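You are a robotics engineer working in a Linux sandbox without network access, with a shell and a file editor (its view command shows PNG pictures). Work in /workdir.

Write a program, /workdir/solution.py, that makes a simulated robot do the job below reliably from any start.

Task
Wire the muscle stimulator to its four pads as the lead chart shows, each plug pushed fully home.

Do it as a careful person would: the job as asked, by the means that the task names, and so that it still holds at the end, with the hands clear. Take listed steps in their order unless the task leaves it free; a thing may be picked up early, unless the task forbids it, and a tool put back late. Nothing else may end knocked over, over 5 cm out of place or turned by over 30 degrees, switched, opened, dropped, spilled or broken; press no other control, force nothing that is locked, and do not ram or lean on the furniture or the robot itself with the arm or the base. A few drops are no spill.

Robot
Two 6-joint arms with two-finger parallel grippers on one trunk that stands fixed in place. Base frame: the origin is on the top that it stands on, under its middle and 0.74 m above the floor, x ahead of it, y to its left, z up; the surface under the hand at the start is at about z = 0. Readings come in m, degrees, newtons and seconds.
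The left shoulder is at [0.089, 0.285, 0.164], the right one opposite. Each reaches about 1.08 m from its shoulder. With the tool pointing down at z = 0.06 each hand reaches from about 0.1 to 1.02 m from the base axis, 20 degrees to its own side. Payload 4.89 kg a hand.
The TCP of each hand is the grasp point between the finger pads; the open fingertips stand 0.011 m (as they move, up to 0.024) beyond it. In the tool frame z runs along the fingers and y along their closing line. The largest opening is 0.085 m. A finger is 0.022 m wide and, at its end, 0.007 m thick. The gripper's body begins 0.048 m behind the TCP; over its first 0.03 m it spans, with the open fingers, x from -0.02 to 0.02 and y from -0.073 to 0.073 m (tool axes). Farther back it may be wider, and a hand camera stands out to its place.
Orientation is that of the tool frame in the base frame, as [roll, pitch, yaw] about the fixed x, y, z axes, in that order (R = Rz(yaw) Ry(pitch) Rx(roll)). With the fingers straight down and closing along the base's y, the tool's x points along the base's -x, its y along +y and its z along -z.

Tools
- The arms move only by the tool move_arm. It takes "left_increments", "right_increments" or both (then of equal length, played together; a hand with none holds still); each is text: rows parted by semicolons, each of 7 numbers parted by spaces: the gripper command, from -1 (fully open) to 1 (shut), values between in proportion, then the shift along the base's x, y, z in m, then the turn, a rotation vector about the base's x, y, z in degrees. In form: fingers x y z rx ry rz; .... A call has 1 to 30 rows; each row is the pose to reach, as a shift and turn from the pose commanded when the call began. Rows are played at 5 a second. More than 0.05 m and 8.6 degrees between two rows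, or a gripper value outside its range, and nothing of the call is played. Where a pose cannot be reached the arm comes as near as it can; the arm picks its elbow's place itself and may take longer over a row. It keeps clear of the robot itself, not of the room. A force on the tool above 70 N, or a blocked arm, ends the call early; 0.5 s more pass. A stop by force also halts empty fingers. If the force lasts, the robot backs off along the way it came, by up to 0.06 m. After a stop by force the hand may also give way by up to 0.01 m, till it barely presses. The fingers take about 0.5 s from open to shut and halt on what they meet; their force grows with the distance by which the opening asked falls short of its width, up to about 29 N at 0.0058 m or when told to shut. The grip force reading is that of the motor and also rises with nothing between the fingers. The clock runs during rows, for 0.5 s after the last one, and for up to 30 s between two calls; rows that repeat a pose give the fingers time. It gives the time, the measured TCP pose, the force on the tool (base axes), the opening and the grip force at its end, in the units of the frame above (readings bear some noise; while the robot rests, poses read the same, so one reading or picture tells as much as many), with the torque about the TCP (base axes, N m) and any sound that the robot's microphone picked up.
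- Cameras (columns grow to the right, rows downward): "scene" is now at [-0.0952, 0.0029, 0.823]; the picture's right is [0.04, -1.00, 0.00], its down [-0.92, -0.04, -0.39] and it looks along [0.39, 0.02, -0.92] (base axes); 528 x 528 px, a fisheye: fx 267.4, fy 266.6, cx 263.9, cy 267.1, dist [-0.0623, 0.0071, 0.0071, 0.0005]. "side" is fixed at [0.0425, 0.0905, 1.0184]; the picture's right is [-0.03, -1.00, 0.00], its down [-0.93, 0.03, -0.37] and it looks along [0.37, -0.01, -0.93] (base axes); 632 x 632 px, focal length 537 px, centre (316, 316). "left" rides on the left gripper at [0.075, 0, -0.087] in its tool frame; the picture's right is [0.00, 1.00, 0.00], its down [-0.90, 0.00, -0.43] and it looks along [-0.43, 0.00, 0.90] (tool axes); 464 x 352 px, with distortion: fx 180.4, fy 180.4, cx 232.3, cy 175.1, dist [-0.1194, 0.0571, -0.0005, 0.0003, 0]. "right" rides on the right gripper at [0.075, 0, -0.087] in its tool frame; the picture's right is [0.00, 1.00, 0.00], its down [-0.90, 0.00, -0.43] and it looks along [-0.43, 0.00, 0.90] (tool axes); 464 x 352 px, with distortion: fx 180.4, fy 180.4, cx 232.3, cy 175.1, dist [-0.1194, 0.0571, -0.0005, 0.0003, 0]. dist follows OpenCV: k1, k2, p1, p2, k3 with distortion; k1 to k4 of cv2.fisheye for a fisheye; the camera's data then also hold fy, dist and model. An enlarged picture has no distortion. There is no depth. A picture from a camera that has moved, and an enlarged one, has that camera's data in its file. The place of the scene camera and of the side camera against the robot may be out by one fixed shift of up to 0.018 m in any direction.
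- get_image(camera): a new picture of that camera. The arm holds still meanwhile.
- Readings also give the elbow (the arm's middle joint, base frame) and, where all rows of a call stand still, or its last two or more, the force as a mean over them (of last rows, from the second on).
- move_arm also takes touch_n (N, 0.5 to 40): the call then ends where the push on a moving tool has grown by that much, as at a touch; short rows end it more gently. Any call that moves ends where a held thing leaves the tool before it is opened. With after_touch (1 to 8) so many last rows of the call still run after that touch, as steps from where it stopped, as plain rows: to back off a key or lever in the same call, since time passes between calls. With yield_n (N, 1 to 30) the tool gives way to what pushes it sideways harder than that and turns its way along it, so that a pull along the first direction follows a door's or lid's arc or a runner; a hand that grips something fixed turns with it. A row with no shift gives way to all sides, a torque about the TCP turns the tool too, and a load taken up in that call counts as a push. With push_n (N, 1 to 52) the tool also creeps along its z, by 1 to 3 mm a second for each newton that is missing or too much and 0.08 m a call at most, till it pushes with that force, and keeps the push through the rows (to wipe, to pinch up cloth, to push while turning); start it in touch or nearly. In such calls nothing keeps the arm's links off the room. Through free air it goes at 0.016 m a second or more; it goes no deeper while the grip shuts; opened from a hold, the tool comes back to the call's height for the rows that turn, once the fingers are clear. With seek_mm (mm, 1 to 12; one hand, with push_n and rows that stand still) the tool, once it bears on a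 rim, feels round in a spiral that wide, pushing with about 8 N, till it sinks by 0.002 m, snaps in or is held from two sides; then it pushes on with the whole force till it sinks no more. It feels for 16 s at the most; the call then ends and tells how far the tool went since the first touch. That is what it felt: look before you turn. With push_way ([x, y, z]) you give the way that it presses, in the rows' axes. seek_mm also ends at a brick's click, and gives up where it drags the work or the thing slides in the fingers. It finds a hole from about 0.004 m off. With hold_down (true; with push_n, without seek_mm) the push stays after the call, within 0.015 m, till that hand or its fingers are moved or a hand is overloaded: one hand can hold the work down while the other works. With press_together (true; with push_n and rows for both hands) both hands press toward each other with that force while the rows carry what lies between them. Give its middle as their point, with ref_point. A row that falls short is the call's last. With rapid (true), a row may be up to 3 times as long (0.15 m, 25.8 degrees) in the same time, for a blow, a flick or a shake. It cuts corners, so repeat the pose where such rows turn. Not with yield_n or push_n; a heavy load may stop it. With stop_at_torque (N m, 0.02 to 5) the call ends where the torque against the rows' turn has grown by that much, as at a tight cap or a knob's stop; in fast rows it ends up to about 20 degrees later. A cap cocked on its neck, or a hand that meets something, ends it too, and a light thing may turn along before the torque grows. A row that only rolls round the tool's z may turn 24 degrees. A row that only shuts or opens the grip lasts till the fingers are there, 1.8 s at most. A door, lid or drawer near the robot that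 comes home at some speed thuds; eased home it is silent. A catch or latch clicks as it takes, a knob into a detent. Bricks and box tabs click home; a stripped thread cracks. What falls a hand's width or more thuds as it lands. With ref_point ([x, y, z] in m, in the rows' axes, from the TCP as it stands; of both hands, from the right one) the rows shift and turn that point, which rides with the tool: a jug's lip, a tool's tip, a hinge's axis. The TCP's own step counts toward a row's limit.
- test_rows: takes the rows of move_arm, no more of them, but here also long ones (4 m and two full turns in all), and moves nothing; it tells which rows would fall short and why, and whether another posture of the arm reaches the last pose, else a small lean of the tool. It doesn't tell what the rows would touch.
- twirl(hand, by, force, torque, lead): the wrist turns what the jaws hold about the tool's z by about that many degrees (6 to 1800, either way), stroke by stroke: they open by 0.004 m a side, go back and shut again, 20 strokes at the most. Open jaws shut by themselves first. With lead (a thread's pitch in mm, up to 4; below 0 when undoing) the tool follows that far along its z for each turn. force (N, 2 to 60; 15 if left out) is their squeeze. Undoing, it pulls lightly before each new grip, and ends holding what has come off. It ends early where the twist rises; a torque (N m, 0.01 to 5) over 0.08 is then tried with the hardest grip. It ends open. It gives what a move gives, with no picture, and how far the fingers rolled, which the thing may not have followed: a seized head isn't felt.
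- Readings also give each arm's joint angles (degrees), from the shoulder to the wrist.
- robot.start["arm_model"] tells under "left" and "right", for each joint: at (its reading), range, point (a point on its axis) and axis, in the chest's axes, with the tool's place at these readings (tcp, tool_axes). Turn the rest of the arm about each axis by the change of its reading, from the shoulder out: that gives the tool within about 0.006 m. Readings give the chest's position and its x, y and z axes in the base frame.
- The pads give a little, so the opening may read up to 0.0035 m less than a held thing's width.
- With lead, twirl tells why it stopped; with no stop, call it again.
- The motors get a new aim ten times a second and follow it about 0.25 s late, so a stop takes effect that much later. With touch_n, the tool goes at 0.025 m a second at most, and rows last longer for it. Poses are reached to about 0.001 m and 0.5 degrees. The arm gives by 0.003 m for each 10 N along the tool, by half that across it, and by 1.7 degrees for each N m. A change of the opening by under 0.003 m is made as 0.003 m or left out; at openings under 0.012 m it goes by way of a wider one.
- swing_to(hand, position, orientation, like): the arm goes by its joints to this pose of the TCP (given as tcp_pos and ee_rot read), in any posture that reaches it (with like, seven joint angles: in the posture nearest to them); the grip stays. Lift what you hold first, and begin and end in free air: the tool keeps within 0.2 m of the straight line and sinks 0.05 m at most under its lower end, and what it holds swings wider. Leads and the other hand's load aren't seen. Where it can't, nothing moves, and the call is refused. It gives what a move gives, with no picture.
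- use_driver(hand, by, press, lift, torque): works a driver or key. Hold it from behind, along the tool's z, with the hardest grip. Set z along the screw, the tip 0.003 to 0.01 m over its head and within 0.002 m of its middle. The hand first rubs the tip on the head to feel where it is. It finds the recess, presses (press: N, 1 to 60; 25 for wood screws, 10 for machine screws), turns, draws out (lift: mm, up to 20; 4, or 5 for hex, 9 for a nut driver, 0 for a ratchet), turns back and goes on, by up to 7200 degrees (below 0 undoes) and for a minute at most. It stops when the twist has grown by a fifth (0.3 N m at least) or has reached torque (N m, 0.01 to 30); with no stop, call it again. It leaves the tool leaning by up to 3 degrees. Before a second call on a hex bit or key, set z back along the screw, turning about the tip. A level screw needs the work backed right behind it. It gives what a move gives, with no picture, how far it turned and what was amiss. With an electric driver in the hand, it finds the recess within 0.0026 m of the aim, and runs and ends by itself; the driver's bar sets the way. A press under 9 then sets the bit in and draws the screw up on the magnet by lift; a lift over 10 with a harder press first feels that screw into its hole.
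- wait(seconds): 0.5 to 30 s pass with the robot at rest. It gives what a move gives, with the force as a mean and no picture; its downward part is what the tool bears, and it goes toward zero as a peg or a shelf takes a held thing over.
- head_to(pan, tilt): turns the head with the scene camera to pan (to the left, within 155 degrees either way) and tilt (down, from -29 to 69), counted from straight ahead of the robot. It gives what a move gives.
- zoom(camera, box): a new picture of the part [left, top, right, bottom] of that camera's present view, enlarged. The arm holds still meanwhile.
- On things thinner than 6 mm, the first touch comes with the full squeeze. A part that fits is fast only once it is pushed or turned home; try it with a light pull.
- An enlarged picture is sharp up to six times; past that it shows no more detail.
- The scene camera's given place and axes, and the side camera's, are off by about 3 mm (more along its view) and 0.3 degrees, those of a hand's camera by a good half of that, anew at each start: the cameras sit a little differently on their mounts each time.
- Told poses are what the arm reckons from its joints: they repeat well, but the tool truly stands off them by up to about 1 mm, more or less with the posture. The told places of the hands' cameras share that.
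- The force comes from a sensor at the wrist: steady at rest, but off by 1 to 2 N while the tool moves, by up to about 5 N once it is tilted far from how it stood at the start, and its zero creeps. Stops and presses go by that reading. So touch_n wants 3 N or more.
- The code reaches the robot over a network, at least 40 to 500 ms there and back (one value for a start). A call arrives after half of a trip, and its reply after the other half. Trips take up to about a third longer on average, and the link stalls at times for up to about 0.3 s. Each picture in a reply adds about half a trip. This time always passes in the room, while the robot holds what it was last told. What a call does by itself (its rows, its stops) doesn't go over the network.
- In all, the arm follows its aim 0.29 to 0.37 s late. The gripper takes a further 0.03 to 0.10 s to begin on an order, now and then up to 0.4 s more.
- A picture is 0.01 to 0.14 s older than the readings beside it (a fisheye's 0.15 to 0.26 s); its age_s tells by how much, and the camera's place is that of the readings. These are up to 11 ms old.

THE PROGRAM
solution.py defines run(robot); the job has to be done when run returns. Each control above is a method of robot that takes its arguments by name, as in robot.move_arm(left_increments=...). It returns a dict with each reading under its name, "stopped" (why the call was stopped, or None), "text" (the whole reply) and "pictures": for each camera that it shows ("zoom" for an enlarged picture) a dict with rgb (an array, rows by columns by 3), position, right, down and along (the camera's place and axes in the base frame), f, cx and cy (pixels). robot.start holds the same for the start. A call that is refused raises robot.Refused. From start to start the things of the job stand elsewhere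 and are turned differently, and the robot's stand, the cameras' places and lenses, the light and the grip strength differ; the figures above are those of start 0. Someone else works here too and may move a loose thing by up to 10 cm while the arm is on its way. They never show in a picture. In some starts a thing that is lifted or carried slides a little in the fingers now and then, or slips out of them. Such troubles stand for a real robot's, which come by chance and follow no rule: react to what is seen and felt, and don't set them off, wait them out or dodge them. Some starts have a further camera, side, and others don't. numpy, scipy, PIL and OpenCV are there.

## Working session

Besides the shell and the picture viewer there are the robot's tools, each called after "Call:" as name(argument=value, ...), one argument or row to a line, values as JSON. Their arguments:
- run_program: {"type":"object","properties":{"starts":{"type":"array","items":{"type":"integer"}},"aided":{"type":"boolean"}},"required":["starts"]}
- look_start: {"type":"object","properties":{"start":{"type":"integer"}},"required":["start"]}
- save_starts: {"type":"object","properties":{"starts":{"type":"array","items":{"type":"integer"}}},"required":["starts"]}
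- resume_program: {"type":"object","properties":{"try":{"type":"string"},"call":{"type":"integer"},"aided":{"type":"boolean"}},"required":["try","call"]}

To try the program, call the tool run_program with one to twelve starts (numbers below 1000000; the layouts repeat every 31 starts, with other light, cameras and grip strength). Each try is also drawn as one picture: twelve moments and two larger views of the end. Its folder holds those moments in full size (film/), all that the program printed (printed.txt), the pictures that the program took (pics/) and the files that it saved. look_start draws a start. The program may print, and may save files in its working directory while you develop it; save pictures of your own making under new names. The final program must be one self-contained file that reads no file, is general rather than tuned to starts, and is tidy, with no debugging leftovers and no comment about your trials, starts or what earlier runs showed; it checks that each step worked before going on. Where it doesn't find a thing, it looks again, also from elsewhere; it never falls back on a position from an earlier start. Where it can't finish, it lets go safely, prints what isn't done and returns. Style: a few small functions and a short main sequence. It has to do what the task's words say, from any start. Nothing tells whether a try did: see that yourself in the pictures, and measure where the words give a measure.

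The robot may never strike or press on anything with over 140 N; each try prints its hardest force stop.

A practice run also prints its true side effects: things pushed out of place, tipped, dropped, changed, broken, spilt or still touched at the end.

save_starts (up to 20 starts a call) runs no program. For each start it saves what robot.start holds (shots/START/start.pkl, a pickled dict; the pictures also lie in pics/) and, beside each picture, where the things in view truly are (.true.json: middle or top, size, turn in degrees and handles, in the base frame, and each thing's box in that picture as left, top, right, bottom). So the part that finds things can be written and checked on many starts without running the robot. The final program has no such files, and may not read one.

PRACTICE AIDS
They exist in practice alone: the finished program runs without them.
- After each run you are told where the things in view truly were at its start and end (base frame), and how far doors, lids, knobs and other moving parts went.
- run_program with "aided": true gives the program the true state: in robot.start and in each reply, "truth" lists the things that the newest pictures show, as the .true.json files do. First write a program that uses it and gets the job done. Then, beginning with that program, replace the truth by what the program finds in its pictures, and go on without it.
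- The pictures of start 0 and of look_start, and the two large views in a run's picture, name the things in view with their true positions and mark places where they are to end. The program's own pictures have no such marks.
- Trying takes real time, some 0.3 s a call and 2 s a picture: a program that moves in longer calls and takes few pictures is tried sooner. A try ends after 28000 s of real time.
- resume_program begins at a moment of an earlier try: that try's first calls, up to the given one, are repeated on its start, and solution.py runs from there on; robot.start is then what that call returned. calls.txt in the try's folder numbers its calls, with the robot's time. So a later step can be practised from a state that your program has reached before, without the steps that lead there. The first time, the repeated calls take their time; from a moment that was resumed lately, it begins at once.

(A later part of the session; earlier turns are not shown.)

```bash
cd /workdir && cat src/p6_main.py src/p2_arm.py
```

```text
# ---------------------------------------------------------------- the job

MOST_STEPS, MOST_TUGS = 90, 4


def open_work(scene):
    """The leads that are not wired or lie against the robot, the most urgent first.

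    The pads nearer the stimulator come first, so that no cord arches over a pad that is still empty.
    But no further lead is fetched while two lie loose by the board.
    """
    crowded = sum(len(lead.seated) < 2 and not scene.lies_away(lead) for lead in scene.leads) > 1

    def urgency(lead):
        away = scene.lies_away(lead)
        return lead.tries // 5, not lead.seated, not must_go(scene, lead), crowded and away, -PADS[lead.pad, 1], away, lead.output
    return (sorted([lead for lead in scene.leads if lead.undone()], key=urgency)
            or sorted([lead for lead in scene.leads if lies_at_foot(scene, lead)], key=lambda lead: lead.tugs))


def plan_step(scene, lead):
    """What to do next for a lead: the place that is concerned, the action and its further arguments."""
    if not lead.undone():
        lead.tugs += 1
        if lead.tugs > MOST_TUGS:
            raise Trouble('its cord stays by the robot')
        return scene.hole(lead, 'pad')[0], tug_cord, []
    case, loose = scene.poses['output'], [end for end in THINGS if end not in lead.seated]
    for end in lead.undone():
        if end in lead.seated and setbacks_at(lead, scene.hole(lead, end)[0]) < 4:
            return scene.hole(lead, end)[0], push_again, [end]
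    if not loose:
        raise Trouble('its plug does not go home')
    if not setbacks_at(lead, case) and (choice := plan_slide(scene)):
        return case, slide_back, choice
    grips = {end: usable_grips(scene, lead, end) for end in loose}
    if choice := choose_plug(scene, lead, grips):
        return choice[0], plug_in, choice
    choice = plan_move(scene, lead, grips)
    return choice[1], move_lead, choice


def put_back(arm, scene):
    arm.play(straight(arm.told, shifted(arm.told, 0.03 * UP), 0.02))
    travel(arm, scene, shifted(arm.taken_at, 0.04 * UP), step=0.03)
    arm.play(straight(arm.told, shifted(arm.taken_at, 0.003 * UP), 0.005), touch_n=6)


def withdraw(scene):
    """Put back what a hand still holds, lift the hands clear and park both arms."""
    arms = sorted(scene.arms.values(), key=lambda arm: not arm.bracing)
    for arm in arms:
        if arm.taken_at is not None and arm.width > 0.001 and not arm.docked:
            with suppress(Trouble):
                put_back(arm, scene)
        if arm.bracing:
            ease_off(arm)
        elif arm.opening == 0 or arm.pose[0][2] < 0.1:
            let_go(arm)
    for arm in arms + arms:
        if abs(arm.q - PARK).max() > 3:
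            with suppress(Trouble):
                retire(arm, scene)


def calibrate(head, scene):
    """Correct the hand cameras' places by the fingers, and the head camera's by where a hand camera sees the board."""
    for arm in scene.arms.values():
        arm.lens_shift -= finger_middle(arm.look(arm.pose[0], 3), arm.pose, arm.width, 0.007)
        DEBUG.append(('lens', arm.lens_shift))
    head.calibrated, lead = True, scene.leads[0]
    _, hand, lean, _ = usable_grips(scene, lead, 'pad')[0]
    try:
        carry(scene.arms[hand], scene, lead, 'pad', planned_hold(lean))
    finally:
        withdraw(scene)
    board = scene.poses['pad']
    if locate(scene, 'pad', head.look(footprint(board, 1.25 * np.array(BOARD)))):
        head.correct(at_height(board[:2], 0) - scene.poses['pad'][:3])
        DEBUG.append(('shift', head.shift))


def take_step(scene):
    """Do one step for the most urgent lead that allows one."""
    for lead in open_work(scene):
        try:
            place, action, arguments = plan_step(scene, lead)
        except FAILURES as trouble:
            print(f'{lead.colour} lead: {trouble}')
            continue
        DEBUG.append(('state', {l.colour: list(l.seated) for l in scene.leads}))
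        DEBUG.append(('work', lead.colour, lead.undone(), action.__name__, place, arguments[1:] if action is plug_in else arguments[2:] if action in (slide_back, tug_cord) else ''))
        lead.tries += 1
        try:
            action(scene, lead, *arguments)
        except FAILURES as trouble:
            print(f'{lead.colour} lead: {trouble}')
            lead.setbacks.append(place[:2])
        return withdraw(scene)
    for lead in scene.leads:
        lead.setbacks.clear()
    raise Trouble('no lead can be worked on')


def clear_the_view(arms):
    """Raise the arms that are not parked, then swing them to where they park."""
    arms = [arm for arm in arms.values() if abs(arm.q - PARK).max() > 3]
    for arm in arms:
        arm.opening = GAPE
        arm.play(swung(arm.hand, arm.q, np.r_[arm.q[0], PARK[1:]], 0.045))
    for arm in arms:
        arm.play(swung(arm.hand, arm.q, PARK, 0.045))


def report(leads):
    """Print what is left undone."""
    ends = [f'the {lead.colour} lead into {f"pad {lead.letter}" if end == "pad" else f"output {lead.output + 1}"}'
            for lead in leads for end in lead.undone()]
    print('Not done:', ', '.join(ends) or ('laying the cords clear of the robot' if leads else 'none of the wiring'))


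def run(robot):
    arms, head, leads = {hand: Arm(robot, hand) for hand in MIRROR}, Head(robot), []
    pans = [0, 15, -15, 30, 0, 8]
    head.aim(pans.pop(0))
    for _ in range(MOST_STEPS):
        try:
            clear_the_view(arms)
            leads = leads or read_wiring(head)
            scene = survey(head, arms, leads)
            if not head.calibrated:
                calibrate(head, scene)
            elif open_work(scene):
                take_step(scene)
            else:
                return
        except FAILURES as trouble:
            print(trouble)
            if not pans:
                break
            head.aim(pans.pop(0))
    report(leads)
# ---------------------------------------------------------------- the arms

SHOULDER, UPPER_ARM, FOREARM, SIDESTEP, WRIST, TOOL = np.array([0.06, -0.42, 0.164]), 0.425, 0.392, 0.134, 0.1, 0.242
MIRROR = {'right': np.array([1, 1, 1]), 'left': np.array([1, -1, 1])}
LIMITS = np.array([[-160, 160], [-85, 100], [12, 163], [-58, 265], [15, 165], [-168, 168]])
OTHER = {'right': 'left', 'left': 'right'}
LINK_CAPS = np.array([0, 0, 0, 0.012])
PARK = np.array([80, -15, 45, 30, 90, 0])
FINGERTIP, PAD_HALF = 0.0235, 0.011
LENS_PLACE, LENS_AXES = np.array([0.075, 0, -0.087]), np.array([[0, -0.9, -0.43], [1, 0, 0], [0, -0.43, 0.9]])
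# Balls (x, y, z, radius) that cover the nearly shut hand and its camera, in the tool frame.
HAND_BALLS = np.array([(x, side * y, z, r) for side in (1, -1) for x, y, z, r in (
    (0.006, 0.017, 0.018, 0.005), (-0.006, 0.017, 0.018, 0.005), (0, 0.014, 0.005, 0.01), (0, 0.019, -0.01, 0.012),
    (0, 0.03, -0.03, 0.016), (0, 0.038, -0.05, 0.018), (0, 0.048, -0.07, 0.019))] + [
    (0.081, 0, -0.1, 0.026), (0.05, 0, -0.125, 0.02), (-0.016, 0, -0.06, 0.02), (0, 0, -0.1, 0.04), (0, 0, -0.14, 0.04),
    (0, 0, -0.19, 0.042)])
FINGER_BALLS = HAND_BALLS[:, 2] > 0
KNUCKLE_EDGES = np.array([(0.0165, y, z, 0) for y in (0.019, -0.019) for z in np.linspace(-0.06, -0.02, 11)])


def ball_chain(start, end, radius, count):
    return np.c_[np.linspace(start, end, count), np.full(count, radius)]


POST_BALLS = np.vstack([ball_chain([0, 0, 0.02], [-0.1, 0, 0.8], 0.03, 20), [[0.035, 0, 0.085, 0.03]]])


def forward(hand, q):
    """The TCP pose at these joint angles, and balls covering the arm's outer links and its base."""
    pan, lift, elbow, pitch, swing, roll = np.radians(q)
    out, side = np.array([np.cos(pan), np.sin(pan), 0]), np.array([-np.sin(pan), np.cos(pan), 0])
    joint = SHOULDER + UPPER_ARM * (np.sin(lift) * out + np.cos(lift) * UP)
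    wrist = joint + FOREARM * (np.sin(lift + elbow) * out + np.cos(lift + elbow) * UP)
    slope = lift + elbow - pitch
    ahead, below = np.cos(slope) * out - np.sin(slope) * UP, -np.sin(slope) * out - np.cos(slope) * UP
    flange = wrist + SIDESTEP * side + WRIST * ahead
    z = np.sin(swing) * below + np.cos(swing) * side
    x = -np.cos(roll) * ahead - np.sin(roll) * np.cross(z, ahead)
    links = np.vstack([ball_chain(flange, flange - WRIST * ahead, 0.045, 3),
                       ball_chain(wrist + 0.07 * side, wrist - 0.013 * side, 0.045, 3),
                       ball_chain(wrist, joint, 0.045, 8), ball_chain(joint, joint + 0.147 * side, (0.058, 0.07, 0.097), 3),
                       ball_chain(joint + 0.138 * side, SHOULDER + 0.138 * side, 0.052, 8)[1:-1]])
    base = np.vstack([ball_chain(SHOULDER * [1, 1, 0], SHOULDER - 0.1 * UP, 0.075, 2),
                      ball_chain(SHOULDER - 0.06 * UP, SHOULDER + 0.02 * UP, 0.06, 3),
                      ball_chain(SHOULDER + 0.05 * side, SHOULDER + 0.136 * side, 0.058, 4)])
    m = MIRROR[hand]
    R = np.c_[x * m, np.cross(z * m, x * m), z * m]
    return ((flange + TOOL * z) * m, R), links * np.r_[m, 1], base * np.r_[m, 1]


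def hand_balls(pose, balls=HAND_BALLS):
    return np.c_[balls[:, :3] @ pose[1].T + pose[0], balls[:, 3]]


def arm_balls(hand, q):
    pose, links, base = forward(hand, q)
    return np.vstack([hand_balls(pose), links, base + [0, 0, 0, 0.003]])


def strictly(gap):
    """A gap that the robot itself keeps, where falling short counts for much more."""
    return np.minimum(gap, 6 * gap)


def arms_apart(ours, theirs):
    """The room between one arm's balls and each set of the other's; the hands may come closer than the links."""
    gaps = cdist(theirs.reshape(-1, 4)[:, :3], ours[:, :3]).reshape(-1, len(ours), len(ours)) - theirs[..., 3:] - ours[:, 3]
    gaps[:, :len(HAND_BALLS), :len(HAND_BALLS)] += 0.016
    return strictly(gaps.min((1, 2)) - 0.028)


def gaps_between(ours, theirs):
    """For each of our balls, the gap to the nearest of theirs."""
    return (cdist(ours[:, :3], theirs[:, :3]) - theirs[:, 3]).min(1) - ours[:, 3]


def inverse(hand, pose):
    """Joint angles for a TCP pose, elbow up, or None."""
    p, x, z = (v * MIRROR[hand] for v in (pose[0], pose[1][:, 0], pose[1][:, 2]))
    flange = p - TOOL * z - SHOULDER
    if np.hypot(*flange[:2]) <= SIDESTEP:
        return None
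    pan = np.arctan2(flange[1], flange[0]) - np.arcsin(SIDESTEP / np.hypot(*flange[:2]))
    out, side = np.array([np.cos(pan), np.sin(pan), 0]), np.array([-np.sin(pan), np.cos(pan), 0])
    slope = np.arctan2(-z @ out, -z[2])
    ahead = np.cos(slope) * out - np.sin(slope) * UP
    wrist = flange - SIDESTEP * side - WRIST * ahead
    cosine = (wrist @ wrist - UPPER_ARM ** 2 - FOREARM ** 2) / (2 * UPPER_ARM * FOREARM)
    if abs(cosine) > 1:
        return None
    elbow = np.arccos(cosine)
    lift = np.arctan2(wrist @ out, wrist[2]) - np.arctan2(FOREARM * np.sin(elbow), UPPER_ARM + FOREARM * cosine)
    q = np.degrees([pan, lift, elbow, lift + elbow - slope, np.arccos(np.clip(z @ side, -1, 1)),
                    np.arctan2(-x @ np.cross(z, ahead), -x @ ahead)])
    return q if ((q > LIMITS[:, 0]) & (q < LIMITS[:, 1])).all() else None


def spin(hand, pose):
    """How far the joints have turned the hand about the vertical at a pose."""
    q = inverse(hand, pose)
    return 0 if q is None else q[0] - q[5]


def shifted(pose, by):
    return pose[0] + by, pose[1]


def between(a, b, share):
    turning = Rotation.from_matrix(b[1] @ a[1].T).as_rotvec(degrees=True)
    return a[0] + share * (b[0] - a[0]), turn(turning, share) @ a[1]


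def rows_apart(a, b, step):
    return max(np.linalg.norm(a[0] - b[0]) / step, angle_of(a[1] @ b[1].T) / 7)


def straight(start, end, step):
    """Poses along a straight line, one for each row."""
    count = max(1, int(np.ceil(rows_apart(start, end, step))))
    return [between(start, end, k / count) for k in range(1, count + 1)]


def through(corners, step):
    """Poses from corner to corner; each corner is repeated, so that it is not cut."""
    return [pose for a, b in zip(corners, corners[1:]) for pose in straight(a, b, step) + [b]]


def swung(hand, start, end, step):
    """Poses on the way from one set of joint angles to another, one for each row."""
    probe = [forward(hand, q)[0] for q in np.linspace(start, end, 13)]
    count = int(np.ceil(12.5 * max(rows_apart(a, b, step) for a, b in zip(probe, probe[1:]))))
    return [forward(hand, q)[0] for q in np.linspace(start, end, count + 1)[1:]]


class Arm:
    """One arm, with its latest readings, the sounds of this step, balls that cover it and the pose it was last told."""

    def __init__(self, robot, hand):
        self.robot, self.hand, self.heard = robot, hand, ''
        self.read(robot.start)
        self.told, self.opening, self.bracing = self.pose, min(self.width, 0.085), False
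        self.taken_at, self.anchor, self.docked, self.lens_shift = None, None, False, 0

    def read(self, reply):
        def value(name):
            return np.array(reply[f'{self.hand}_{name}'])
        self.pose = value('tcp_pos'), Rotation.from_euler('xyz', value('ee_rot'), degrees=True).as_matrix()
        self.q, self.width, self.force = np.delete(value('joint angles'), 2), value('width'), value('wrist_force')
        self.stopped = reply['stopped']
        self.heard += reply['text'].partition('heard:')[2].partition('\n')[0]
        self.balls = arm_balls(self.hand, self.q)

    def play(self, poses, at_once=20, **options):
        """Go through these poses, so many in each call; False if the arm was stopped or fell short."""
        for first in range(0, len(poses), at_once):
            part, start = poses[first:first + at_once], self.told
            rows = [[1 - self.opening / 0.0425, *(p - start[0]),
                     *Rotation.from_matrix(R @ start[1].T).as_rotvec(degrees=True)] for p, R in part]
            text = '; '.join(' '.join(f'{number:.5f}' for number in row) for row in rows)
            try:
                self.read(self.robot.move_arm(**{f'{self.hand}_increments': text}, **options))
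            except self.robot.Refused as refusal:
                raise Trouble(f'a move of the {self.hand} arm was refused: {refusal}') from refusal
            load, (p, R) = np.linalg.norm(self.force), part[-1]
            if self.stopped or np.linalg.norm(self.pose[0] - p) > 0.003 + 0.0004 * load \
                    or angle_of(self.pose[1] @ R.T) > 3 + 0.1 * load:
                self.told = self.pose
                return False
            self.told = between(part[-1], self.pose, 0.25 if load < 2.5 else 0)
        return True

    def follow(self, poses, **options):
        if not self.play(poses, **options):
            raise Trouble(f'the {self.hand} arm did not get there: {self.stopped}')

    def go(self, pose, step=0.04, **options):
        self.follow(straight(self.told, pose, step), **options)

    def grip(self, opening):
        self.opening = opening
        self.play([self.told])

    def take(self, anchor):
        """Shut the fingers on a lead whose other end is plugged in at this anchor, if any."""
        self.taken_at, self.anchor = self.pose, anchor
        self.grip(0)

    def release(self, opening):
        self.grip(opening)
        self.taken_at, self.anchor, self.docked = None, None, False

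    def look(self, at, zoom):
        """An undistorted picture from the hand camera, enlarged round a point."""
        lens, (p, R) = self.robot.start['pictures'][self.hand], self.pose
        size = np.array(lens['rgb'].shape[1::-1])
        ray = (R.T @ (at - p) - LENS_PLACE) @ LENS_AXES
        middle = np.clip(lens['f'] * ray[:2] / ray[2] + size / 2, size / zoom / 2, size - size / zoom / 2)
        pic = enlarged(self.robot, self.hand, [middle - size / zoom / 2, middle + size / zoom / 2])
        return dict(pic, position=pic['position'] + self.lens_shift * R[:, 1])
```

```bash
cd /workdir && cat src/p1_vision.py
```

```text
# ---------------------------------------------------------------- pictures

def enlarged(robot, camera, box):
    try:
        return robot.zoom(camera=camera, box=np.round(box).astype(int).ravel().tolist())['pictures']['zoom']
    except robot.Refused as refusal:
        raise Trouble(f'the {camera} camera does not show that place: {refusal}') from refusal


def project(pic, points):
    """Pixels of base-frame points; the slight distortion of a hand camera is left out."""
    p = np.asarray(points) - pic['position']
    ray = np.stack([p @ pic['right'], p @ pic['down']], -1) / np.maximum(p @ pic['along'], 1e-4)[..., None]
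    if pic.get('model') == 'fisheye':
        r = np.linalg.norm(ray, axis=-1, keepdims=True) + 1e-9
        ray *= np.arctan(r) * np.polyval([*pic['dist'][::-1], 1], np.arctan(r) ** 2) / r
    return ray * pic['f'] + [pic['cx'], pic['cy']]


def sample(image, pixels):
    return cv2.remap(np.float32(image), np.float32(pixels), None, cv2.INTER_LINEAR, borderMode=cv2.BORDER_REPLICATE)


def log_colours(pic):
    """The picture in logarithms, with its exposure and colour cast taken out."""
    rgb = np.float32(pic['rgb'])
    white = np.median(rgb[rgb.sum(-1) >= np.median(rgb.sum(-1))], 0)
    return np.log((rgb / (white + 1) + 0.08) / 1.08)


def top_view(pics, points):
    """The colours that the pictures show at a grid of points; neutral where none shows them."""
    total, weights = 0, 1e-6
    for pic in pics:
        pixels = project(pic, points)
        margin = np.minimum(pixels, np.array(pic['rgb'].shape[1::-1]) - 1 - pixels).min(-1, keepdims=True)
        weight = np.clip(margin / 25, 0, 1) * (pic['f'] / 500) ** 4
        total, weights = total + weight * sample(log_colours(pic), pixels), weights + weight
    return np.float32(total / weights)


def hue_plane(image, colour):
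    """Each pixel's colour as a complex number: 0 for grey, and real for this lead's hue."""
    red, green, blue = np.moveaxis(image, -1, 0)
    return (red - green + 1.155j * (blue - (red + green) / 2)) * np.exp(-1j * np.radians(HUES[colour]))


def tint(log, colour):
    """About 1 where the picture has this lead's colour, 0 where it is grey or of another colour."""
    hue = hue_plane(log, colour)
    return np.float32(np.maximum(hue.real - 2.5 * np.maximum(abs(hue.imag) - 0.15 * hue.real, 0), 0) / CHROMA[colour])


def disc(diameter, step):
    return cv2.getStructuringElement(cv2.MORPH_ELLIPSE, (int(diameter / step) | 1,) * 2)


def contrast(log, step):
    """Local contrast, limited so that print under glare counts as much as any."""
    grey = cv2.GaussianBlur(log[..., 0], (0, 0), 0.001 / step)
    return np.tanh((grey - cv2.GaussianBlur(grey, (0, 0), 0.004 / step)) / 0.04)


def balanced(*zones):
    """A template from (zone, weight) pairs: the weighted sum of the image's means over the zones."""
    return sum(weight * zone / zone.sum() for zone, weight in zones)


def plug_template(u, v):
    half = BODY / 2
    return balanced((inside(u, v, (-half, half, -0.005, 0.005)), 0.8),
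                    (inside(u, v, (-half - 0.016, -half, -0.002, 0.002)), 0.2),
                    (inside(u, abs(v), (-half, half, 0.007, 0.011)), -0.5),
                    (inside(u, abs(v), (-half - 0.01, -half - 0.001, 0.0045, 0.008)), -0.25),
                    (inside(u, v, (half + 0.001, half + 0.009, -0.006, 0.006)), -0.5))


def cord_template(u, v):
    return balanced((inside(u, v, (-0.01, 0.01, -0.0014, 0.0014)), 1),
                    (inside(u, abs(v), (-0.012, 0.012, 0.004, 0.009)), -2.5))


def board_template(u, v):
    r = np.hypot(abs(u) - PADS[0, 0], abs(v) - PADS[0, 1]) - DISC_RADIUS
    return balanced(((r > 0) & (r < 0.006), 0.5), ((r < 0) & (r > -0.006), -0.5))


def case_template(u, v):
    def rim(box, inner, outer):
        grow = np.array([-1, 1, -1, 1])
        return inside(u, v, box + outer * grow) & ~inside(u, v, box + inner * grow)
    return sum(balanced((rim(box, -0.004, 0), weight), (rim(box, 0, 0.004), -weight))
               for box, weight in ((CASE, 0.15), (LABEL, -0.2), (DISPLAY, 0.15)))


def match(image, step, template, reach, yaws, slant=(0, 0)):
    """For each pixel, the best score of the template over these turns, and that turn.

    A round thing looks wider from the side; slant is how far the line of sight runs for each metre that it falls.
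    """
    offsets, scores = grid([-round(reach / step) * step] * 2, [round(reach / step) * step] * 2, step), []
    for yaw in yaws:
        along, across = turn(UP, yaw)[:2, :2].T
        kernel = template(offsets @ along, offsets @ across / np.hypot(1, across @ slant))
        scores.append(cv2.filter2D(np.float32(image), -1, np.float32(kernel), borderType=cv2.BORDER_CONSTANT))
    return np.max(scores, 0), np.asarray(yaws)[np.argmax(scores, 0)]


def peaks(score, yaw, xy, least, apart):
    """Poses (x, y, 0, yaw) at the score's peaks, the best first."""
    score, found = score.copy(), []
    while score.max() > least:
        best = np.unravel_index(score.argmax(), score.shape)
        found.append(np.array([*xy[best], 0, yaw[best]]))
        score[np.linalg.norm(xy - xy[best], axis=-1) < apart] = 0
    return found


def find_flat(pics, end, low, high, yaws, least):
    """Pose of the thing that takes this end of the leads, within a rectangle, or None."""
    template, z = (board_template, BOARD_TOP) if end == 'pad' else (case_template, CASE_TOP)
    step = 0.002
    xy = grid(np.subtract(low, 0.1), np.add(high, 0.1), step)
    score, yaw = match(contrast(top_view(pics, at_height(xy, z)), step), step, template, 0.11, yaws)
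    DEBUG.append((end, round(score.max(), 2)))
    return next(iter(peaks(score, yaw, xy, least, 9)), None)


def lead_mask(log, colour, step):
    """Soft mask of a colour, cut at half of its local strength so that shade and blur do not matter."""
    strength = cv2.morphologyEx(tint(log, colour), cv2.MORPH_CLOSE, disc(0.003, step))
    nearby = cv2.dilate(strength, disc(0.009, step))
    mask = np.clip((strength / np.maximum(nearby, 0.45) - 0.35) / 0.3, 0, 1) * (nearby > 0.38)
    bulky = cv2.morphologyEx(np.uint8(strength > 0.25), cv2.MORPH_OPEN, disc(0.032, step))
    return mask * (1 - cv2.dilate(bulky, disc(0.012, step)))


def find_plugs(mask, xy, step, yaws, slant=(0, 0), least=0.6):
    """Poses of the plugs that lie in a mask: the middle of the body, and the way the pin points."""
    thick = cv2.morphologyEx(mask, cv2.MORPH_OPEN, disc(0.007 * np.hypot(1, np.hypot(*slant)), step))
    score, yaw = match((mask + thick) / 2, step, plug_template, 0.033, yaws, slant)
    return peaks(score * (score == cv2.dilate(score, disc(0.02, step))), yaw, xy, least, 0.01)


def find_cord(mask, xy, step, yaws, apart):
    """Poses along a cord, wherever it runs with none of its own colour close by."""
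    score, yaw = match(mask, step, cord_template, 0.016, yaws)
    return peaks(score, yaw, xy, 0.4, apart)


# ---------------------------------------------------------------- reading

def letter_misfits(patch):
    """How unlike each of the letters a patch of a picture is, leaving out what a cord covers."""
    grey = np.exp(patch.mean(-1))
    grey[ndimage.maximum_filter(np.max([tint(patch, colour) for colour in HUES], 0), 3) > 0.4] = np.nan
    dark, light = np.nanpercentile(grey, [5, 70])
    windows = sliding_window_view(np.clip((light - grey) / (light - dark + 1e-3), 0, 1), (39, 27))
    glyphs = [np.float32([list(row) for row in rows.split()]) / 9 for rows in GLYPHS.values()]
    return [np.nanmean((windows - ndimage.gaussian_filter(np.pad(np.kron(glyph, np.ones((3, 3))), 3), 1)) ** 2, (2, 3)).min()
            for glyph in glyphs]


def read_letters(patches):
    """The letters A to D, one in each of four patches."""
    misfits = np.array([letter_misfits(patch) for patch in patches])
    (best, order), (second, _) = sorted((misfits[range(4), order].sum(), order) for order in permutations(range(4)))[:2]
    DEBUG.append(('letters', order, round(best, 3), round(second - best, 3)))
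    if not best < min(0.4, second - 0.004):
        raise Trouble('the letters are not legible')
    return [list(GLYPHS)[k] for k in order]


def find_bars(pic):
    """The chart's coloured bars from the top down, each as (colour, left end, right end) in pixels."""
    log, choices = log_colours(pic), []
    for colour in HUES:
        parts, _ = ndimage.label(tint(log, colour) > 0.4)
        choices.append([])
        for part in np.flatnonzero(np.bincount(parts.ravel())[1:] > 100) + 1:
            pixels = np.argwhere(parts == part)[:, ::-1]
            middle = pixels.mean(0)
            _, spread, (way, _) = np.linalg.svd(pixels - middle, full_matrices=False)
            if spread[1] < 0.12 * spread[0] and abs(way[0]) > 0.6:
                along = (pixels - middle) @ way * np.sign(way[0])
                choices[-1].append((colour, *(middle + way * np.sign(way[0]) * t for t in (along.min(), along.max()))))
    for bars in product(*choices):
        left, right = np.array([bar[1:] for bar in bars]).swapaxes(0, 1)
        length = np.linalg.norm(right - left, axis=1).mean()
        if np.ptp(right - left, axis=0).max() < 0.25 * length and np.ptp(left, axis=0).max() < 0.8 * length:
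            return sorted(bars, key=lambda bar: bar[2][1])
    raise Trouble('the lead chart is not in view')


def chart_sheet(bars):
    """The map from (share of a bar's length, line) on the chart to pixels."""
    ends = [(side, row) for row in range(4) for side in (0, 1)]
    return cv2.findHomography(np.float32(ends), np.float32([end for bar in bars for end in bar[1:]]))[0]


def read_chart(pic):
    """(colour, pad letter) for the outputs 1 to 4."""
    bars = find_bars(pic)
    sheet, spots = chart_sheet(bars), LETTER_SPOTS * [0.081, 0.81] + [1.139, -0.145]
    letters = read_letters([sample(log_colours(pic), cv2.perspectiveTransform(spots + [0, row], sheet)) for row in range(4)])
    return [(bar[0], letter) for bar, letter in zip(bars, letters)]


def read_pads(pic, board):
    """The letter beside each of the board's pads."""
    spots = LETTER_SPOTS[..., ::-1] * [-0.03, -0.015]
    return read_letters([top_view([pic], placed(board, at_height(spots + [u, 2.03 * v], BOARD_TOP))) for u, v, _ in PADS])


# ---------------------------------------------------------------- fitting outlines

def fit_edges(pic, image, outline, guess, spread, reaches, least):
    """Adjust the parameters of an outline till it lies on the image's edges; also gives the share that does.

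    outline(p) gives points on the edges, and for each a step toward the side where the image is higher.
    """
    p, image = np.array(guess, float), cv2.GaussianBlur(np.float32(image), (0, 0), 0.8)
    for reach in reaches:
        points, uphill = outline(p)
        pixels = project(pic, points)
        along = project(pic, points + 1e-4 * uphill[:, 1]) - pixels
        normal = unit(along[:, ::-1] * [1, -1])
        normal *= np.sign(((project(pic, points + 1e-4 * uphill[:, 0]) - pixels) * normal).sum(1))[:, None]
        offsets = np.arange(-reach - 1, reach + 1.1, 0.25)
        profile = sample(image, pixels[:, None] + offsets[:, None] * normal[:, None])
        slope, offsets = (profile[:, 8:] - profile[:, :-8]) / 2, offsets[4:-4]
        steep = slope.max(1, keepdims=True)
        weight = np.maximum(slope - 0.6 * steep, 0) * (abs(offsets - offsets[slope.argmax(1), None]) < 3) + 1e-12
        edge = (weight * offsets).sum(1) / weight.sum(1)
        shown = ((pixels > 3) & (pixels < np.array(image.shape[::-1]) - 4)).all(1)
        used = shown & (steep[:, 0] > least) & (abs(edge) < reach - 0.5)

        def misses(q):
            return (((project(pic, outline(q)[0]) - pixels) * normal).sum(1) - edge)[used] / max(reach / 6, 0.5)

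        def costs(q):
            miss = misses(q)
            return np.r_[np.sign(miss) * np.sqrt(np.log1p(miss ** 2)), (q - guess) / spread]
        p = least_squares(costs, p, x_scale=spread, xtol=1e-4, ftol=1e-4).x
    return p, (abs(misses(p)) < 2).sum() / max(shown.sum(), 40)


def ring(middle, radius, count):
    """A level circle's points, with the outward and the running direction at each."""
    out = np.array([heading(a) for a in np.linspace(0, 360, count, endpoint=False)])
    return middle + radius * out, np.stack([out, np.cross(UP, out)], 1)


def frame_edges(box, z, sign):
    """A level rectangle's points, with the outward (or inward) and the running direction at each."""
    corners = np.array([[box[0], box[2], z], [box[1], box[2], z], [box[1], box[3], z], [box[0], box[3], z]])
    sides = [(np.linspace(a, b, 24)[2:-2], unit(b - a)) for a, b in zip(corners, np.roll(corners, -1, 0))]
    return (np.vstack([points for points, _ in sides]),
            np.vstack([np.tile([sign * np.cross(way, UP), way], (20, 1, 1)) for _, way in sides]))


def joined(parts):
    return tuple(np.concatenate(part) for part in zip(*parts))


def flat_edges(end, eye):
    """The sharp edges of the board or the stimulator seen from a point, all in its own frame."""
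    if end == 'output':
        return joined([frame_edges(LABEL, CASE_TOP, 1), frame_edges(DISPLAY, CASE_TOP, -1)])
    points, steps = joined([ring([*pad[:2], DISC_TOP], DISC_RADIUS, 40) for pad in PADS])
    points[((eye - points) * steps[:, 0]).sum(1) > 0, 2] = BOARD_TOP
    return joined([(points, steps)] + [ring(pad, HOLE_RADIUS, 16) for pad in PADS])


def fit_flat(pic, end, pose):
    """Exact pose (x, y, z, yaw, roll, pitch) of the board or the stimulator in a picture."""
    points, steps = flat_edges(end, (pic['position'] - pose[:3]) @ turn(UP, pose[3]))
    fitted, share = fit_edges(pic, np.exp(log_colours(pic)[..., 0]), lambda p: (placed(p, points), steps @ tilted(p).T),
                              np.r_[pose[:4], 0, 0], np.array([0.01, 0.01, 0.003, 5, 0.3, 0.3]), (12, 6, 3, 3), 0.01)
    DEBUG.append(('flat', round(share, 2), fitted))
    if share < 0.3:
        raise Trouble(f'the {THINGS[end]} is not where it should be')
    return fitted


def plug_axes(axis, toward):
    """Columns: the way of the pin, the side, and the way across that lies nearest to the given one."""
    side = unit(np.cross(toward, axis))
    return np.c_[axis, side, np.cross(axis, side)]


def plug_edges(eye, middle, axis, swell):
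    """The outline of a plug seen from a point: the sides of its body and its sleeve, and the body's rims."""
    _, side, facing = plug_axes(axis, eye - middle).T
    profile = np.vstack([np.linspace((BODY / 2 - 0.001, PLUG_RADIUS), (0.002 - BODY / 2, PLUG_RADIUS), 16),
                         np.linspace((-BODY / 2, SLEEVE_RADII[0]), (-BODY / 2 - SLEEVE, SLEEVE_RADII[1]), 12)[5:-1]])
    along, radius, parts = profile[:, :1], profile[:, 1:], []
    grazing = radius / ((eye - middle) @ facing)
    for hand in (side, -side):
        out = grazing * facing + np.sqrt(1 - grazing ** 2) * hand
        parts.append((middle + along * axis + (radius + swell) * out, [[-normal, axis] for normal in out]))
        for way, fillet, angles in ((axis, 0, range(26, 66, 3)), (-axis, FILLET, range(52, 74, 2))):
            half = -facing if (eye - middle) @ way > BODY / 2 else facing
            cos, sin = np.cos(np.radians(angles))[:, None], np.sin(np.radians(angles))[:, None]
            core = middle + (BODY / 2 - fillet) * way + (PLUG_RADIUS - fillet) * (cos * half + sin * hand)
            normal = unit(np.cross(cos * hand - sin * half, eye - core))
            normal *= np.sign(normal @ way)[:, None]
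            parts.append((core + (fillet + swell) * normal, np.stack([-normal, cos * hand - sin * half], 1)))
    return joined(parts)


def chroma(pic, colour):
    """How much of this colour the picture has, in a measure that blur leaves edges in place in."""
    amount = hue_plane(np.exp(log_colours(pic)), colour).real
    return amount / np.percentile(amount, 98)


def fit_plug(pic, colour, middle, axis, spread):
    """Exact middle and axis of a plug; spread is how far it may be off: along, aside, in depth, pitch and heading."""
    axes = plug_axes(axis, pic['position'] - middle)

    def pose(p):
        return middle + axes @ p[:3], turn(axes[:, 1:] @ p[3:5], 1) @ axis
    fitted, share = fit_edges(pic, chroma(pic, colour), lambda p: plug_edges(pic['position'], *pose(p), p[5]),
                              np.zeros(6), np.r_[spread, 0.0001], (24, 10, 4, 3), 0.02)
    DEBUG.append(('plug', round(float(share), 2), fitted * [1e3, 1e3, 1e3, 1, 1, 1e3]))
    if share < 0.35:
        raise Trouble(f'the {colour} plug is not where it should be')
    return pose(fitted)


def seat_gap(pic, colour, hole, way):
    """How far the plug in a hole stands out from home, or None if no plug of this colour is seen there."""
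    _, side, facing = plug_axes(way, pic['position'] - hole).T
    step, flank = 0.00025, 0.0046
    out = np.arange(-0.03, 0.07, step)
    lines = hole - out[:, None] * way + np.array([[-flank], [flank]])[..., None] * side
    log = sample(log_colours(pic), project(pic, lines))
    hidden = np.clip(np.max([tint(log, other) for other in HUES if other != colour], 0) / 0.3 - 0.5, 0, 1)
    seen = 1.02 - ndimage.maximum_filter1d(hidden, 9)
    flanks, seen = (np.clip(tint(log, colour) / 0.6, 0, 1) * seen).sum(0), seen.sum(0)
    slant = abs((pic['position'] - hole) @ way / ((pic['position'] - hole) @ facing))
    half, gaps = BODY / 2 + slant * np.sqrt(PLUG_RADIUS ** 2 - flank ** 2), np.arange(-0.003, PIN, step)
    beyond = abs(out - BODY / 2 - gaps[:, None]) - half
    zones = (beyond < 0, 0.5), (abs(beyond + 0.002) < 0.002, 0.5), (abs(beyond - 0.002) < 0.002, -1)
    scores = sum(weight * (zone @ flanks) / (zone @ seen) for zone, weight in zones)
    DEBUG.append(('seat', colour, round(float(scores.max()), 2), round(float(gaps[scores.argmax()] * 1e3), 1), round(float(scores[gaps < 0.0012].max()), 2)))
    best = np.argmax(scores + 0.13 * (gaps < HOME - 0.0007))
    return gaps[best] if scores.max() > 0.33 + 14 * max(gaps[best], 0) else None


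def plug_before(pic, colour, hole, way):
    """Whether something of this colour, and as thick as a plug, shows before a hole."""
    step, side = 0.0004, plug_axes(way, pic['position'] - hole)[:, 1]
    out, aside = np.moveaxis(grid((0, -0.016), (0.045, 0.016), step), -1, 0)
    mask = np.uint8(tint(top_view([pic], hole - out[..., None] * way + aside[..., None] * side), colour) > 0.35)
    core = cv2.erode(cv2.morphologyEx(mask, cv2.MORPH_CLOSE, disc(0.002, step)), disc(0.007, step))
    return core[inside(out, aside, (0.01, 0.036, -0.004, 0.004))].any()


def cord_beside(pic, middle, axis, colours, along, aside):
    """Whether a cord of one of these colours runs beside a lying lead, within these bounds along it and to either side."""
    step = 0.0003
    u, v = np.moveaxis(grid((along[0], -aside[1]), (along[1], aside[1]), step), -1, 0)
    view = top_view([pic], middle + u[..., None] * unit(axis * [1, 1, 0]) + v[..., None] * unit(np.cross(UP, axis)))
    return ((np.max([tint(view, colour) for colour in colours], 0) > 0.4) & (abs(v) >= aside[0])).sum() * step ** 2 > 1.2e-5


def finger_middle(pic, pose, opening, reach):
    """Where along the tool's y, within this reach of the TCP, the picture shows the middle between the two pads."""
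    step = 0.00005
    half = round((opening / 2 + 0.009 + reach) / step)
    y, z = np.meshgrid(np.arange(-half, half + 1) * step, np.linspace(-0.008, 0.018, 27))
    faces = sample(log_colours(pic).mean(-1), project(pic, pose[0] + np.dstack([0 * y + PAD_HALF, y, z]) @ pose[1].T))
    edges = np.sqrt(abs(ndimage.gaussian_filter1d(faces.mean(0), 3, order=1)))
    edges -= ndimage.gaussian_filter1d(edges, 20)
    shifts = np.arange(-round(reach / step), round(reach / step) + 1)
    pad = np.arange(round((opening / 2 - 0.0003) / step), round((opening / 2 + 0.0085) / step))
    middles = half + shifts[:, None]
    return shifts[(edges[middles + pad] * edges[middles - pad]).sum(1).argmax()] * step


DEBUG = []
```

```bash
cd /workdir && cat sv.py && cat build.sh && ls runs | tr '\n' ' ' | tail -c 1800 && cat wk.sh seg.sh
```

```text
# sv.py run item... : top views of the surveys before these work items
from tv1 import *
import re
def state(run,k):
    L=open(f'runs/{run}/log.txt').read().split('\n'); W=[i for i,l in enumerate(L) if "'work'" in l]+[len(L)-1]; i=W[k-1]
    Zs=[(j,int(re.search(r' z(\d+)',L[j]).group(1))) for j in range(i) if 'look<look_over' in L[j]][-3:]
    if "'state'" in L[i-1] or i==len(L)-1 and any("'state'" in l for l in L):
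        return scene_of(run,Zs[0][1],eval(L[i-1].strip())[1] if "'state'" in L[i-1] else {c:['pad','output'] for c in HUES})
    seated={}; end=None; fl=0
    for l in L[Zs[0][0]:i]:
        if "('flat'" in l:
            y=eval(re.search(r'array\((\[.*\])\)',l).group(1)); end=y
        m=re.search(r"'seat', '(\w+)', ([-\d.]+)",l)
        if m and float(m.group(2))>0.4: seated.setdefault(m.group(1),[]).append(end)
    sc,pics=scene_of(run,Zs[0][1])
    seated={c:['pad' if abs(y[1]-sc.poses['pad'][1])<0.05 else 'output' for y in v] for c,v in seated.items()}
    return scene_of(run,Zs[0][1],seated)
if __name__=='__main__':
    ims=[]; run=sys.argv[1]
    for a in sys.argv[2:]:
        if ':' in a: run,a=a.split(':')
        sc,pics=state(run,int(a)); im=draw(sc,pics)[20:,70:680].copy(); cv2.putText(im,f'{run} {a}',(3,14),0,0.5,(255,255,0),1); ims.append(im)
    show(ims,2 if len(ims)<7 else 3)
#!/bin/bash
# build.sh [final | trialfile]
cd /workdir
if [ "$1" = final ]; then cat src/p[0-8]*.py | grep -v DEBUG | cat -s > /dev/null; python strip.py; else cat src/p[0-8]*.py $1 devtail.py > solution.py; fi
python -m py_compile solution.py
003_start0 004_start0 005_start0 006_start0 007_start0 008_start0 009_start0 010_start0 011_start0 011_start2 011_start6 012_start0 012_start1 012_start10 012_start2 012_start3 012_start4 012_start5 012_start6 012_start7 012_start8 012_start9 013_start0 014_start0 015_start0 015_start7 016_start11 017_start0 018_start1 018_start11 019_start11 020_start11 021_start0 021_start11 022_start11 022_start14 022_start17 022_start2 022_start6 022_start7 023_start10 023_start11 023_start14 023_start2 024_start10 024_start11 024_start14 024_start2 025_start10 026_start10 027_start10 027_start14 027_start19 027_start6 028_start1 028_start14 028_start6 028_start8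 029_start6 030_start14 030_start3 030_start5 030_start6 031_start0 031_start6 032_start0 032_start6 033_start14 033_start20 033_start4 033_start9 034_start14 034_start20 034_start4 034_start9 035_start12 035_start14 035_start20 035_start4 036_start14 037_start14 038_start0 038_start11 038_start12 038_start13 038_start14 038_start15 038_start16 038_start20 038_start3 038_start4 038_start7 038_start9 039_start12 040_start12 041_start12 042_start13 042_start15 042_start16 042_start18 042_start45 042_start51 043_start13 044_start13 045_start13 045_start36 045_start37 045_start44 045_start50 045_start82 046_start113 046_start32 046_start35 046_start40 046_start41 046_start76 047_start107 047_start144 048_start21 048_start22 048_start23 048_start24 048_start25 048_start26 049_start23 050_start23 051_start23 052_start138 052_start175 052_start47 052_start67 052_start68 052_start81 053_start138 054_start169 054_start206 054_start27 054_start28 054_start29 054_start30 #!/bin/bash
for r in "$@"; do echo == $r; grep -E "^##|'work'" runs/$r/log.txt | sed -E "s/array//g; s/np.float64//g; s/ +/ /g; s/'//g" | awk '/work/{n++; printf "%d", n} {print}' | cut -c1-130; done
#!/bin/bash
# seg.sh run k [k2] : log of the k-th work item
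a=$(grep -n "'work'" runs/$1/log.txt | sed -n "$2p" | cut -d: -f1); k2=${3:-$2}; b=$(grep -n "'work'" runs/$1/log.txt | sed -n "$((k2+1))p" | cut -d: -f1)
sed -n "$a,$((${b:-99999}-1))p" runs/$1/log.txt | grep -v -E "look_over|^    \('(pad|output)', np|'gap'.*\(0.0\)" | sed -E "s/<take_step//; s/<run//g; s/array//g; s/np.float64//g; s/the commanded pose.*//; s/\['hardest[^]]*\]//; s/ +/ /g" | cut -c1-${W:-200}
```

```bash
cd /workdir && cat tv1.py | head -60; cat devtail.py
```

```text
from tv import *
import tv
import sys
def draw(scene,pics,z=0.004):
    step=0.002; xy=grid((0,-0.5),(0.66,1.0),step); im=np.ascontiguousarray(np.uint8(np.clip(vis(top_view(pics,at_height(xy,z)))*1.1,0,255))[::-1,::-1])
    def px(p): return (int(round((1.0-p[1])/step)),int(round((0.66-p[0])/step)))
    for p in scene.clutter: cv2.circle(im,px(p),0,(255,0,255),-1)
    cv2.line(im,px((0,scene.wall)),px((0.66,scene.wall)),(255,0,255),1)
    for c in HUES:
        for p in scene.cords[c]: cv2.line(im,px(p[:3]-0.004*heading(p[3])),px(p[:3]+0.004*heading(p[3])),(0,0,0),1)
        for p in scene.plugs[c]: cv2.circle(im,px(p),5,(255,255,255),1); cv2.line(im,px(p),px(p[:3]+0.035*heading(p[3])),(0,255,255),1)
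    for pose,box in ((scene.poses['pad'],BOARD),(scene.poses['output'],CASE)):
        cv2.polylines(im,[np.int32([px(placed(pose,[u,v,0])) for u,v in ((box[0],box[2]),(box[1],box[2]),(box[1],box[3]),(box[0],box[3]))])],True,(255,128,0),1)
    return im
class FakeHead(Head):
    def __init__(s,pics,chart=None): s.pics=list(pics); s.chart=chart; s.first=None
    def look_over(s,*a): return s.pics.pop(0)
    def behind_chart(s,xy): return np.zeros(xy.shape[:-1],bool) if s.chart is None else Head.behind_chart(s,xy)
def mkleads(): return [Lead('red',0,'C',2),Lead('blue',1,'B',1),Lead('yellow',2,'D',3),Lead('green',3,'A',0)]
def chartpic(pics):
    for p in pics:
        try: find_bars(p); return p
        except Trouble: pass
if __name__=='__main__':
    ims=[]
    for i in map(int,sys.argv[1:]):
        pics,T=survey_data(i); t0=time.time(); sc=survey(FakeHead(pics,chartpic(pics)),fake_arms(),mkleads()); ims.append(draw(sc,pics)); print(i,round(time.time()-t0,1),round(sc.wall,3),[len(sc.cords[c]) for c in HUES],[len(sc.plugs[c]) for c in HUES])
    show(ims,2)


# ---- dev wrapper
import pickle, time, sys
np.set_printoptions(precision=4, suppress=True, linewidth=220)
_LOG = open('log.txt', 'w', buffering=1)
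class _D(list):
    def append(self, x):
        print('   ', x, file=_LOG)
        if type(x) is tuple and type(x[0]) is str and x[0] == 'work':
            _W.append((x[1], x[3]))
            if len(_W) > 45 or len(_W) > 5 and len(set(_W[-6:])) == 1: raise SystemExit
_W = []
DEBUG = _D()
class _Spy:
    def __init__(s, r): s.r, s.start, s.Refused, s.n, s.calls, s.last, s.t0 = r, r.start, r.Refused, 0, 0, r.start, time.time()
    def __getattr__(s, name):
        def call(**kw):
            out = getattr(s.r, name)(**kw); s.calls += 1
            f = sys._getframe(1); who = []
            while f and len(who) < 4:
                if f.f_code.co_name not in ('enlarged', 'play', 'follow', 'go', '<listcomp>', 'call', '<lambda>'): who.append(f.f_code.co_name)
                f = f.f_back
            who = '<'.join(who[:3])
            if name == 'move_arm':
                s.last = out; h = 'left' if 'left_increments' in kw else 'right'
                print(s.calls, f"t{out['t']:.0f}", who, h[0], np.array(out[h+'_tcp_pos']), np.round(out[h+'_ee_rot']).astype(int).tolist(), 'F', out[h+'_wrist_force'], 'w', out[h+'_width'], out[h+'_finger_force'], ('oF '+str(out[OTHER[h]+'_wrist_force'])) if np.abs(out[OTHER[h]+'_wrist_force']).max()>4 else '', [l for l in out['text'].split('\n') if 'sound' in l or 'click' in l or 'thud' in l or 'hear' in l or 'hardest' in l] or '', (out['stopped'] or '')[:90].replace('stopped in ','').replace('the force on the tool changed by as much as was asked','TOUCH'), file=_LOG)
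            elif name == 'zoom':
                pic = out['pictures']['zoom']; s.n += 1
                pickle.dump({'pic': pic, 'who': who, 'cam': kw['camera'], 'truth': out.get('truth'), 'read': {k: v for k, v in s.last.items() if k not in ('pictures', 'truth', 'arm_model')}}, open(f'z{s.n:03d}.pkl', 'wb'))
                print(s.calls, f'z{s.n:03d}', who, kw['camera'], f'real {time.time()-s.t0:.0f}', file=_LOG)
            return out
        return call
_run = globals().get('trial') or run
_print = print
def print(*a, **k):
    _print(*a, **k)
    if 'file' not in k:
        _print('##', *a, file=_LOG); _N.append(1)
        if len(_N) > 20 and _run is _real: raise SystemExit
_N, _real = [], run
def run(robot):
    for h in MIRROR:
        if h not in robot.start['pictures']: robot.start['pictures'][h] = robot.get_image(camera=h)['pictures'][h]
    with suppress(SystemExit): _run(_Spy(robot))
```

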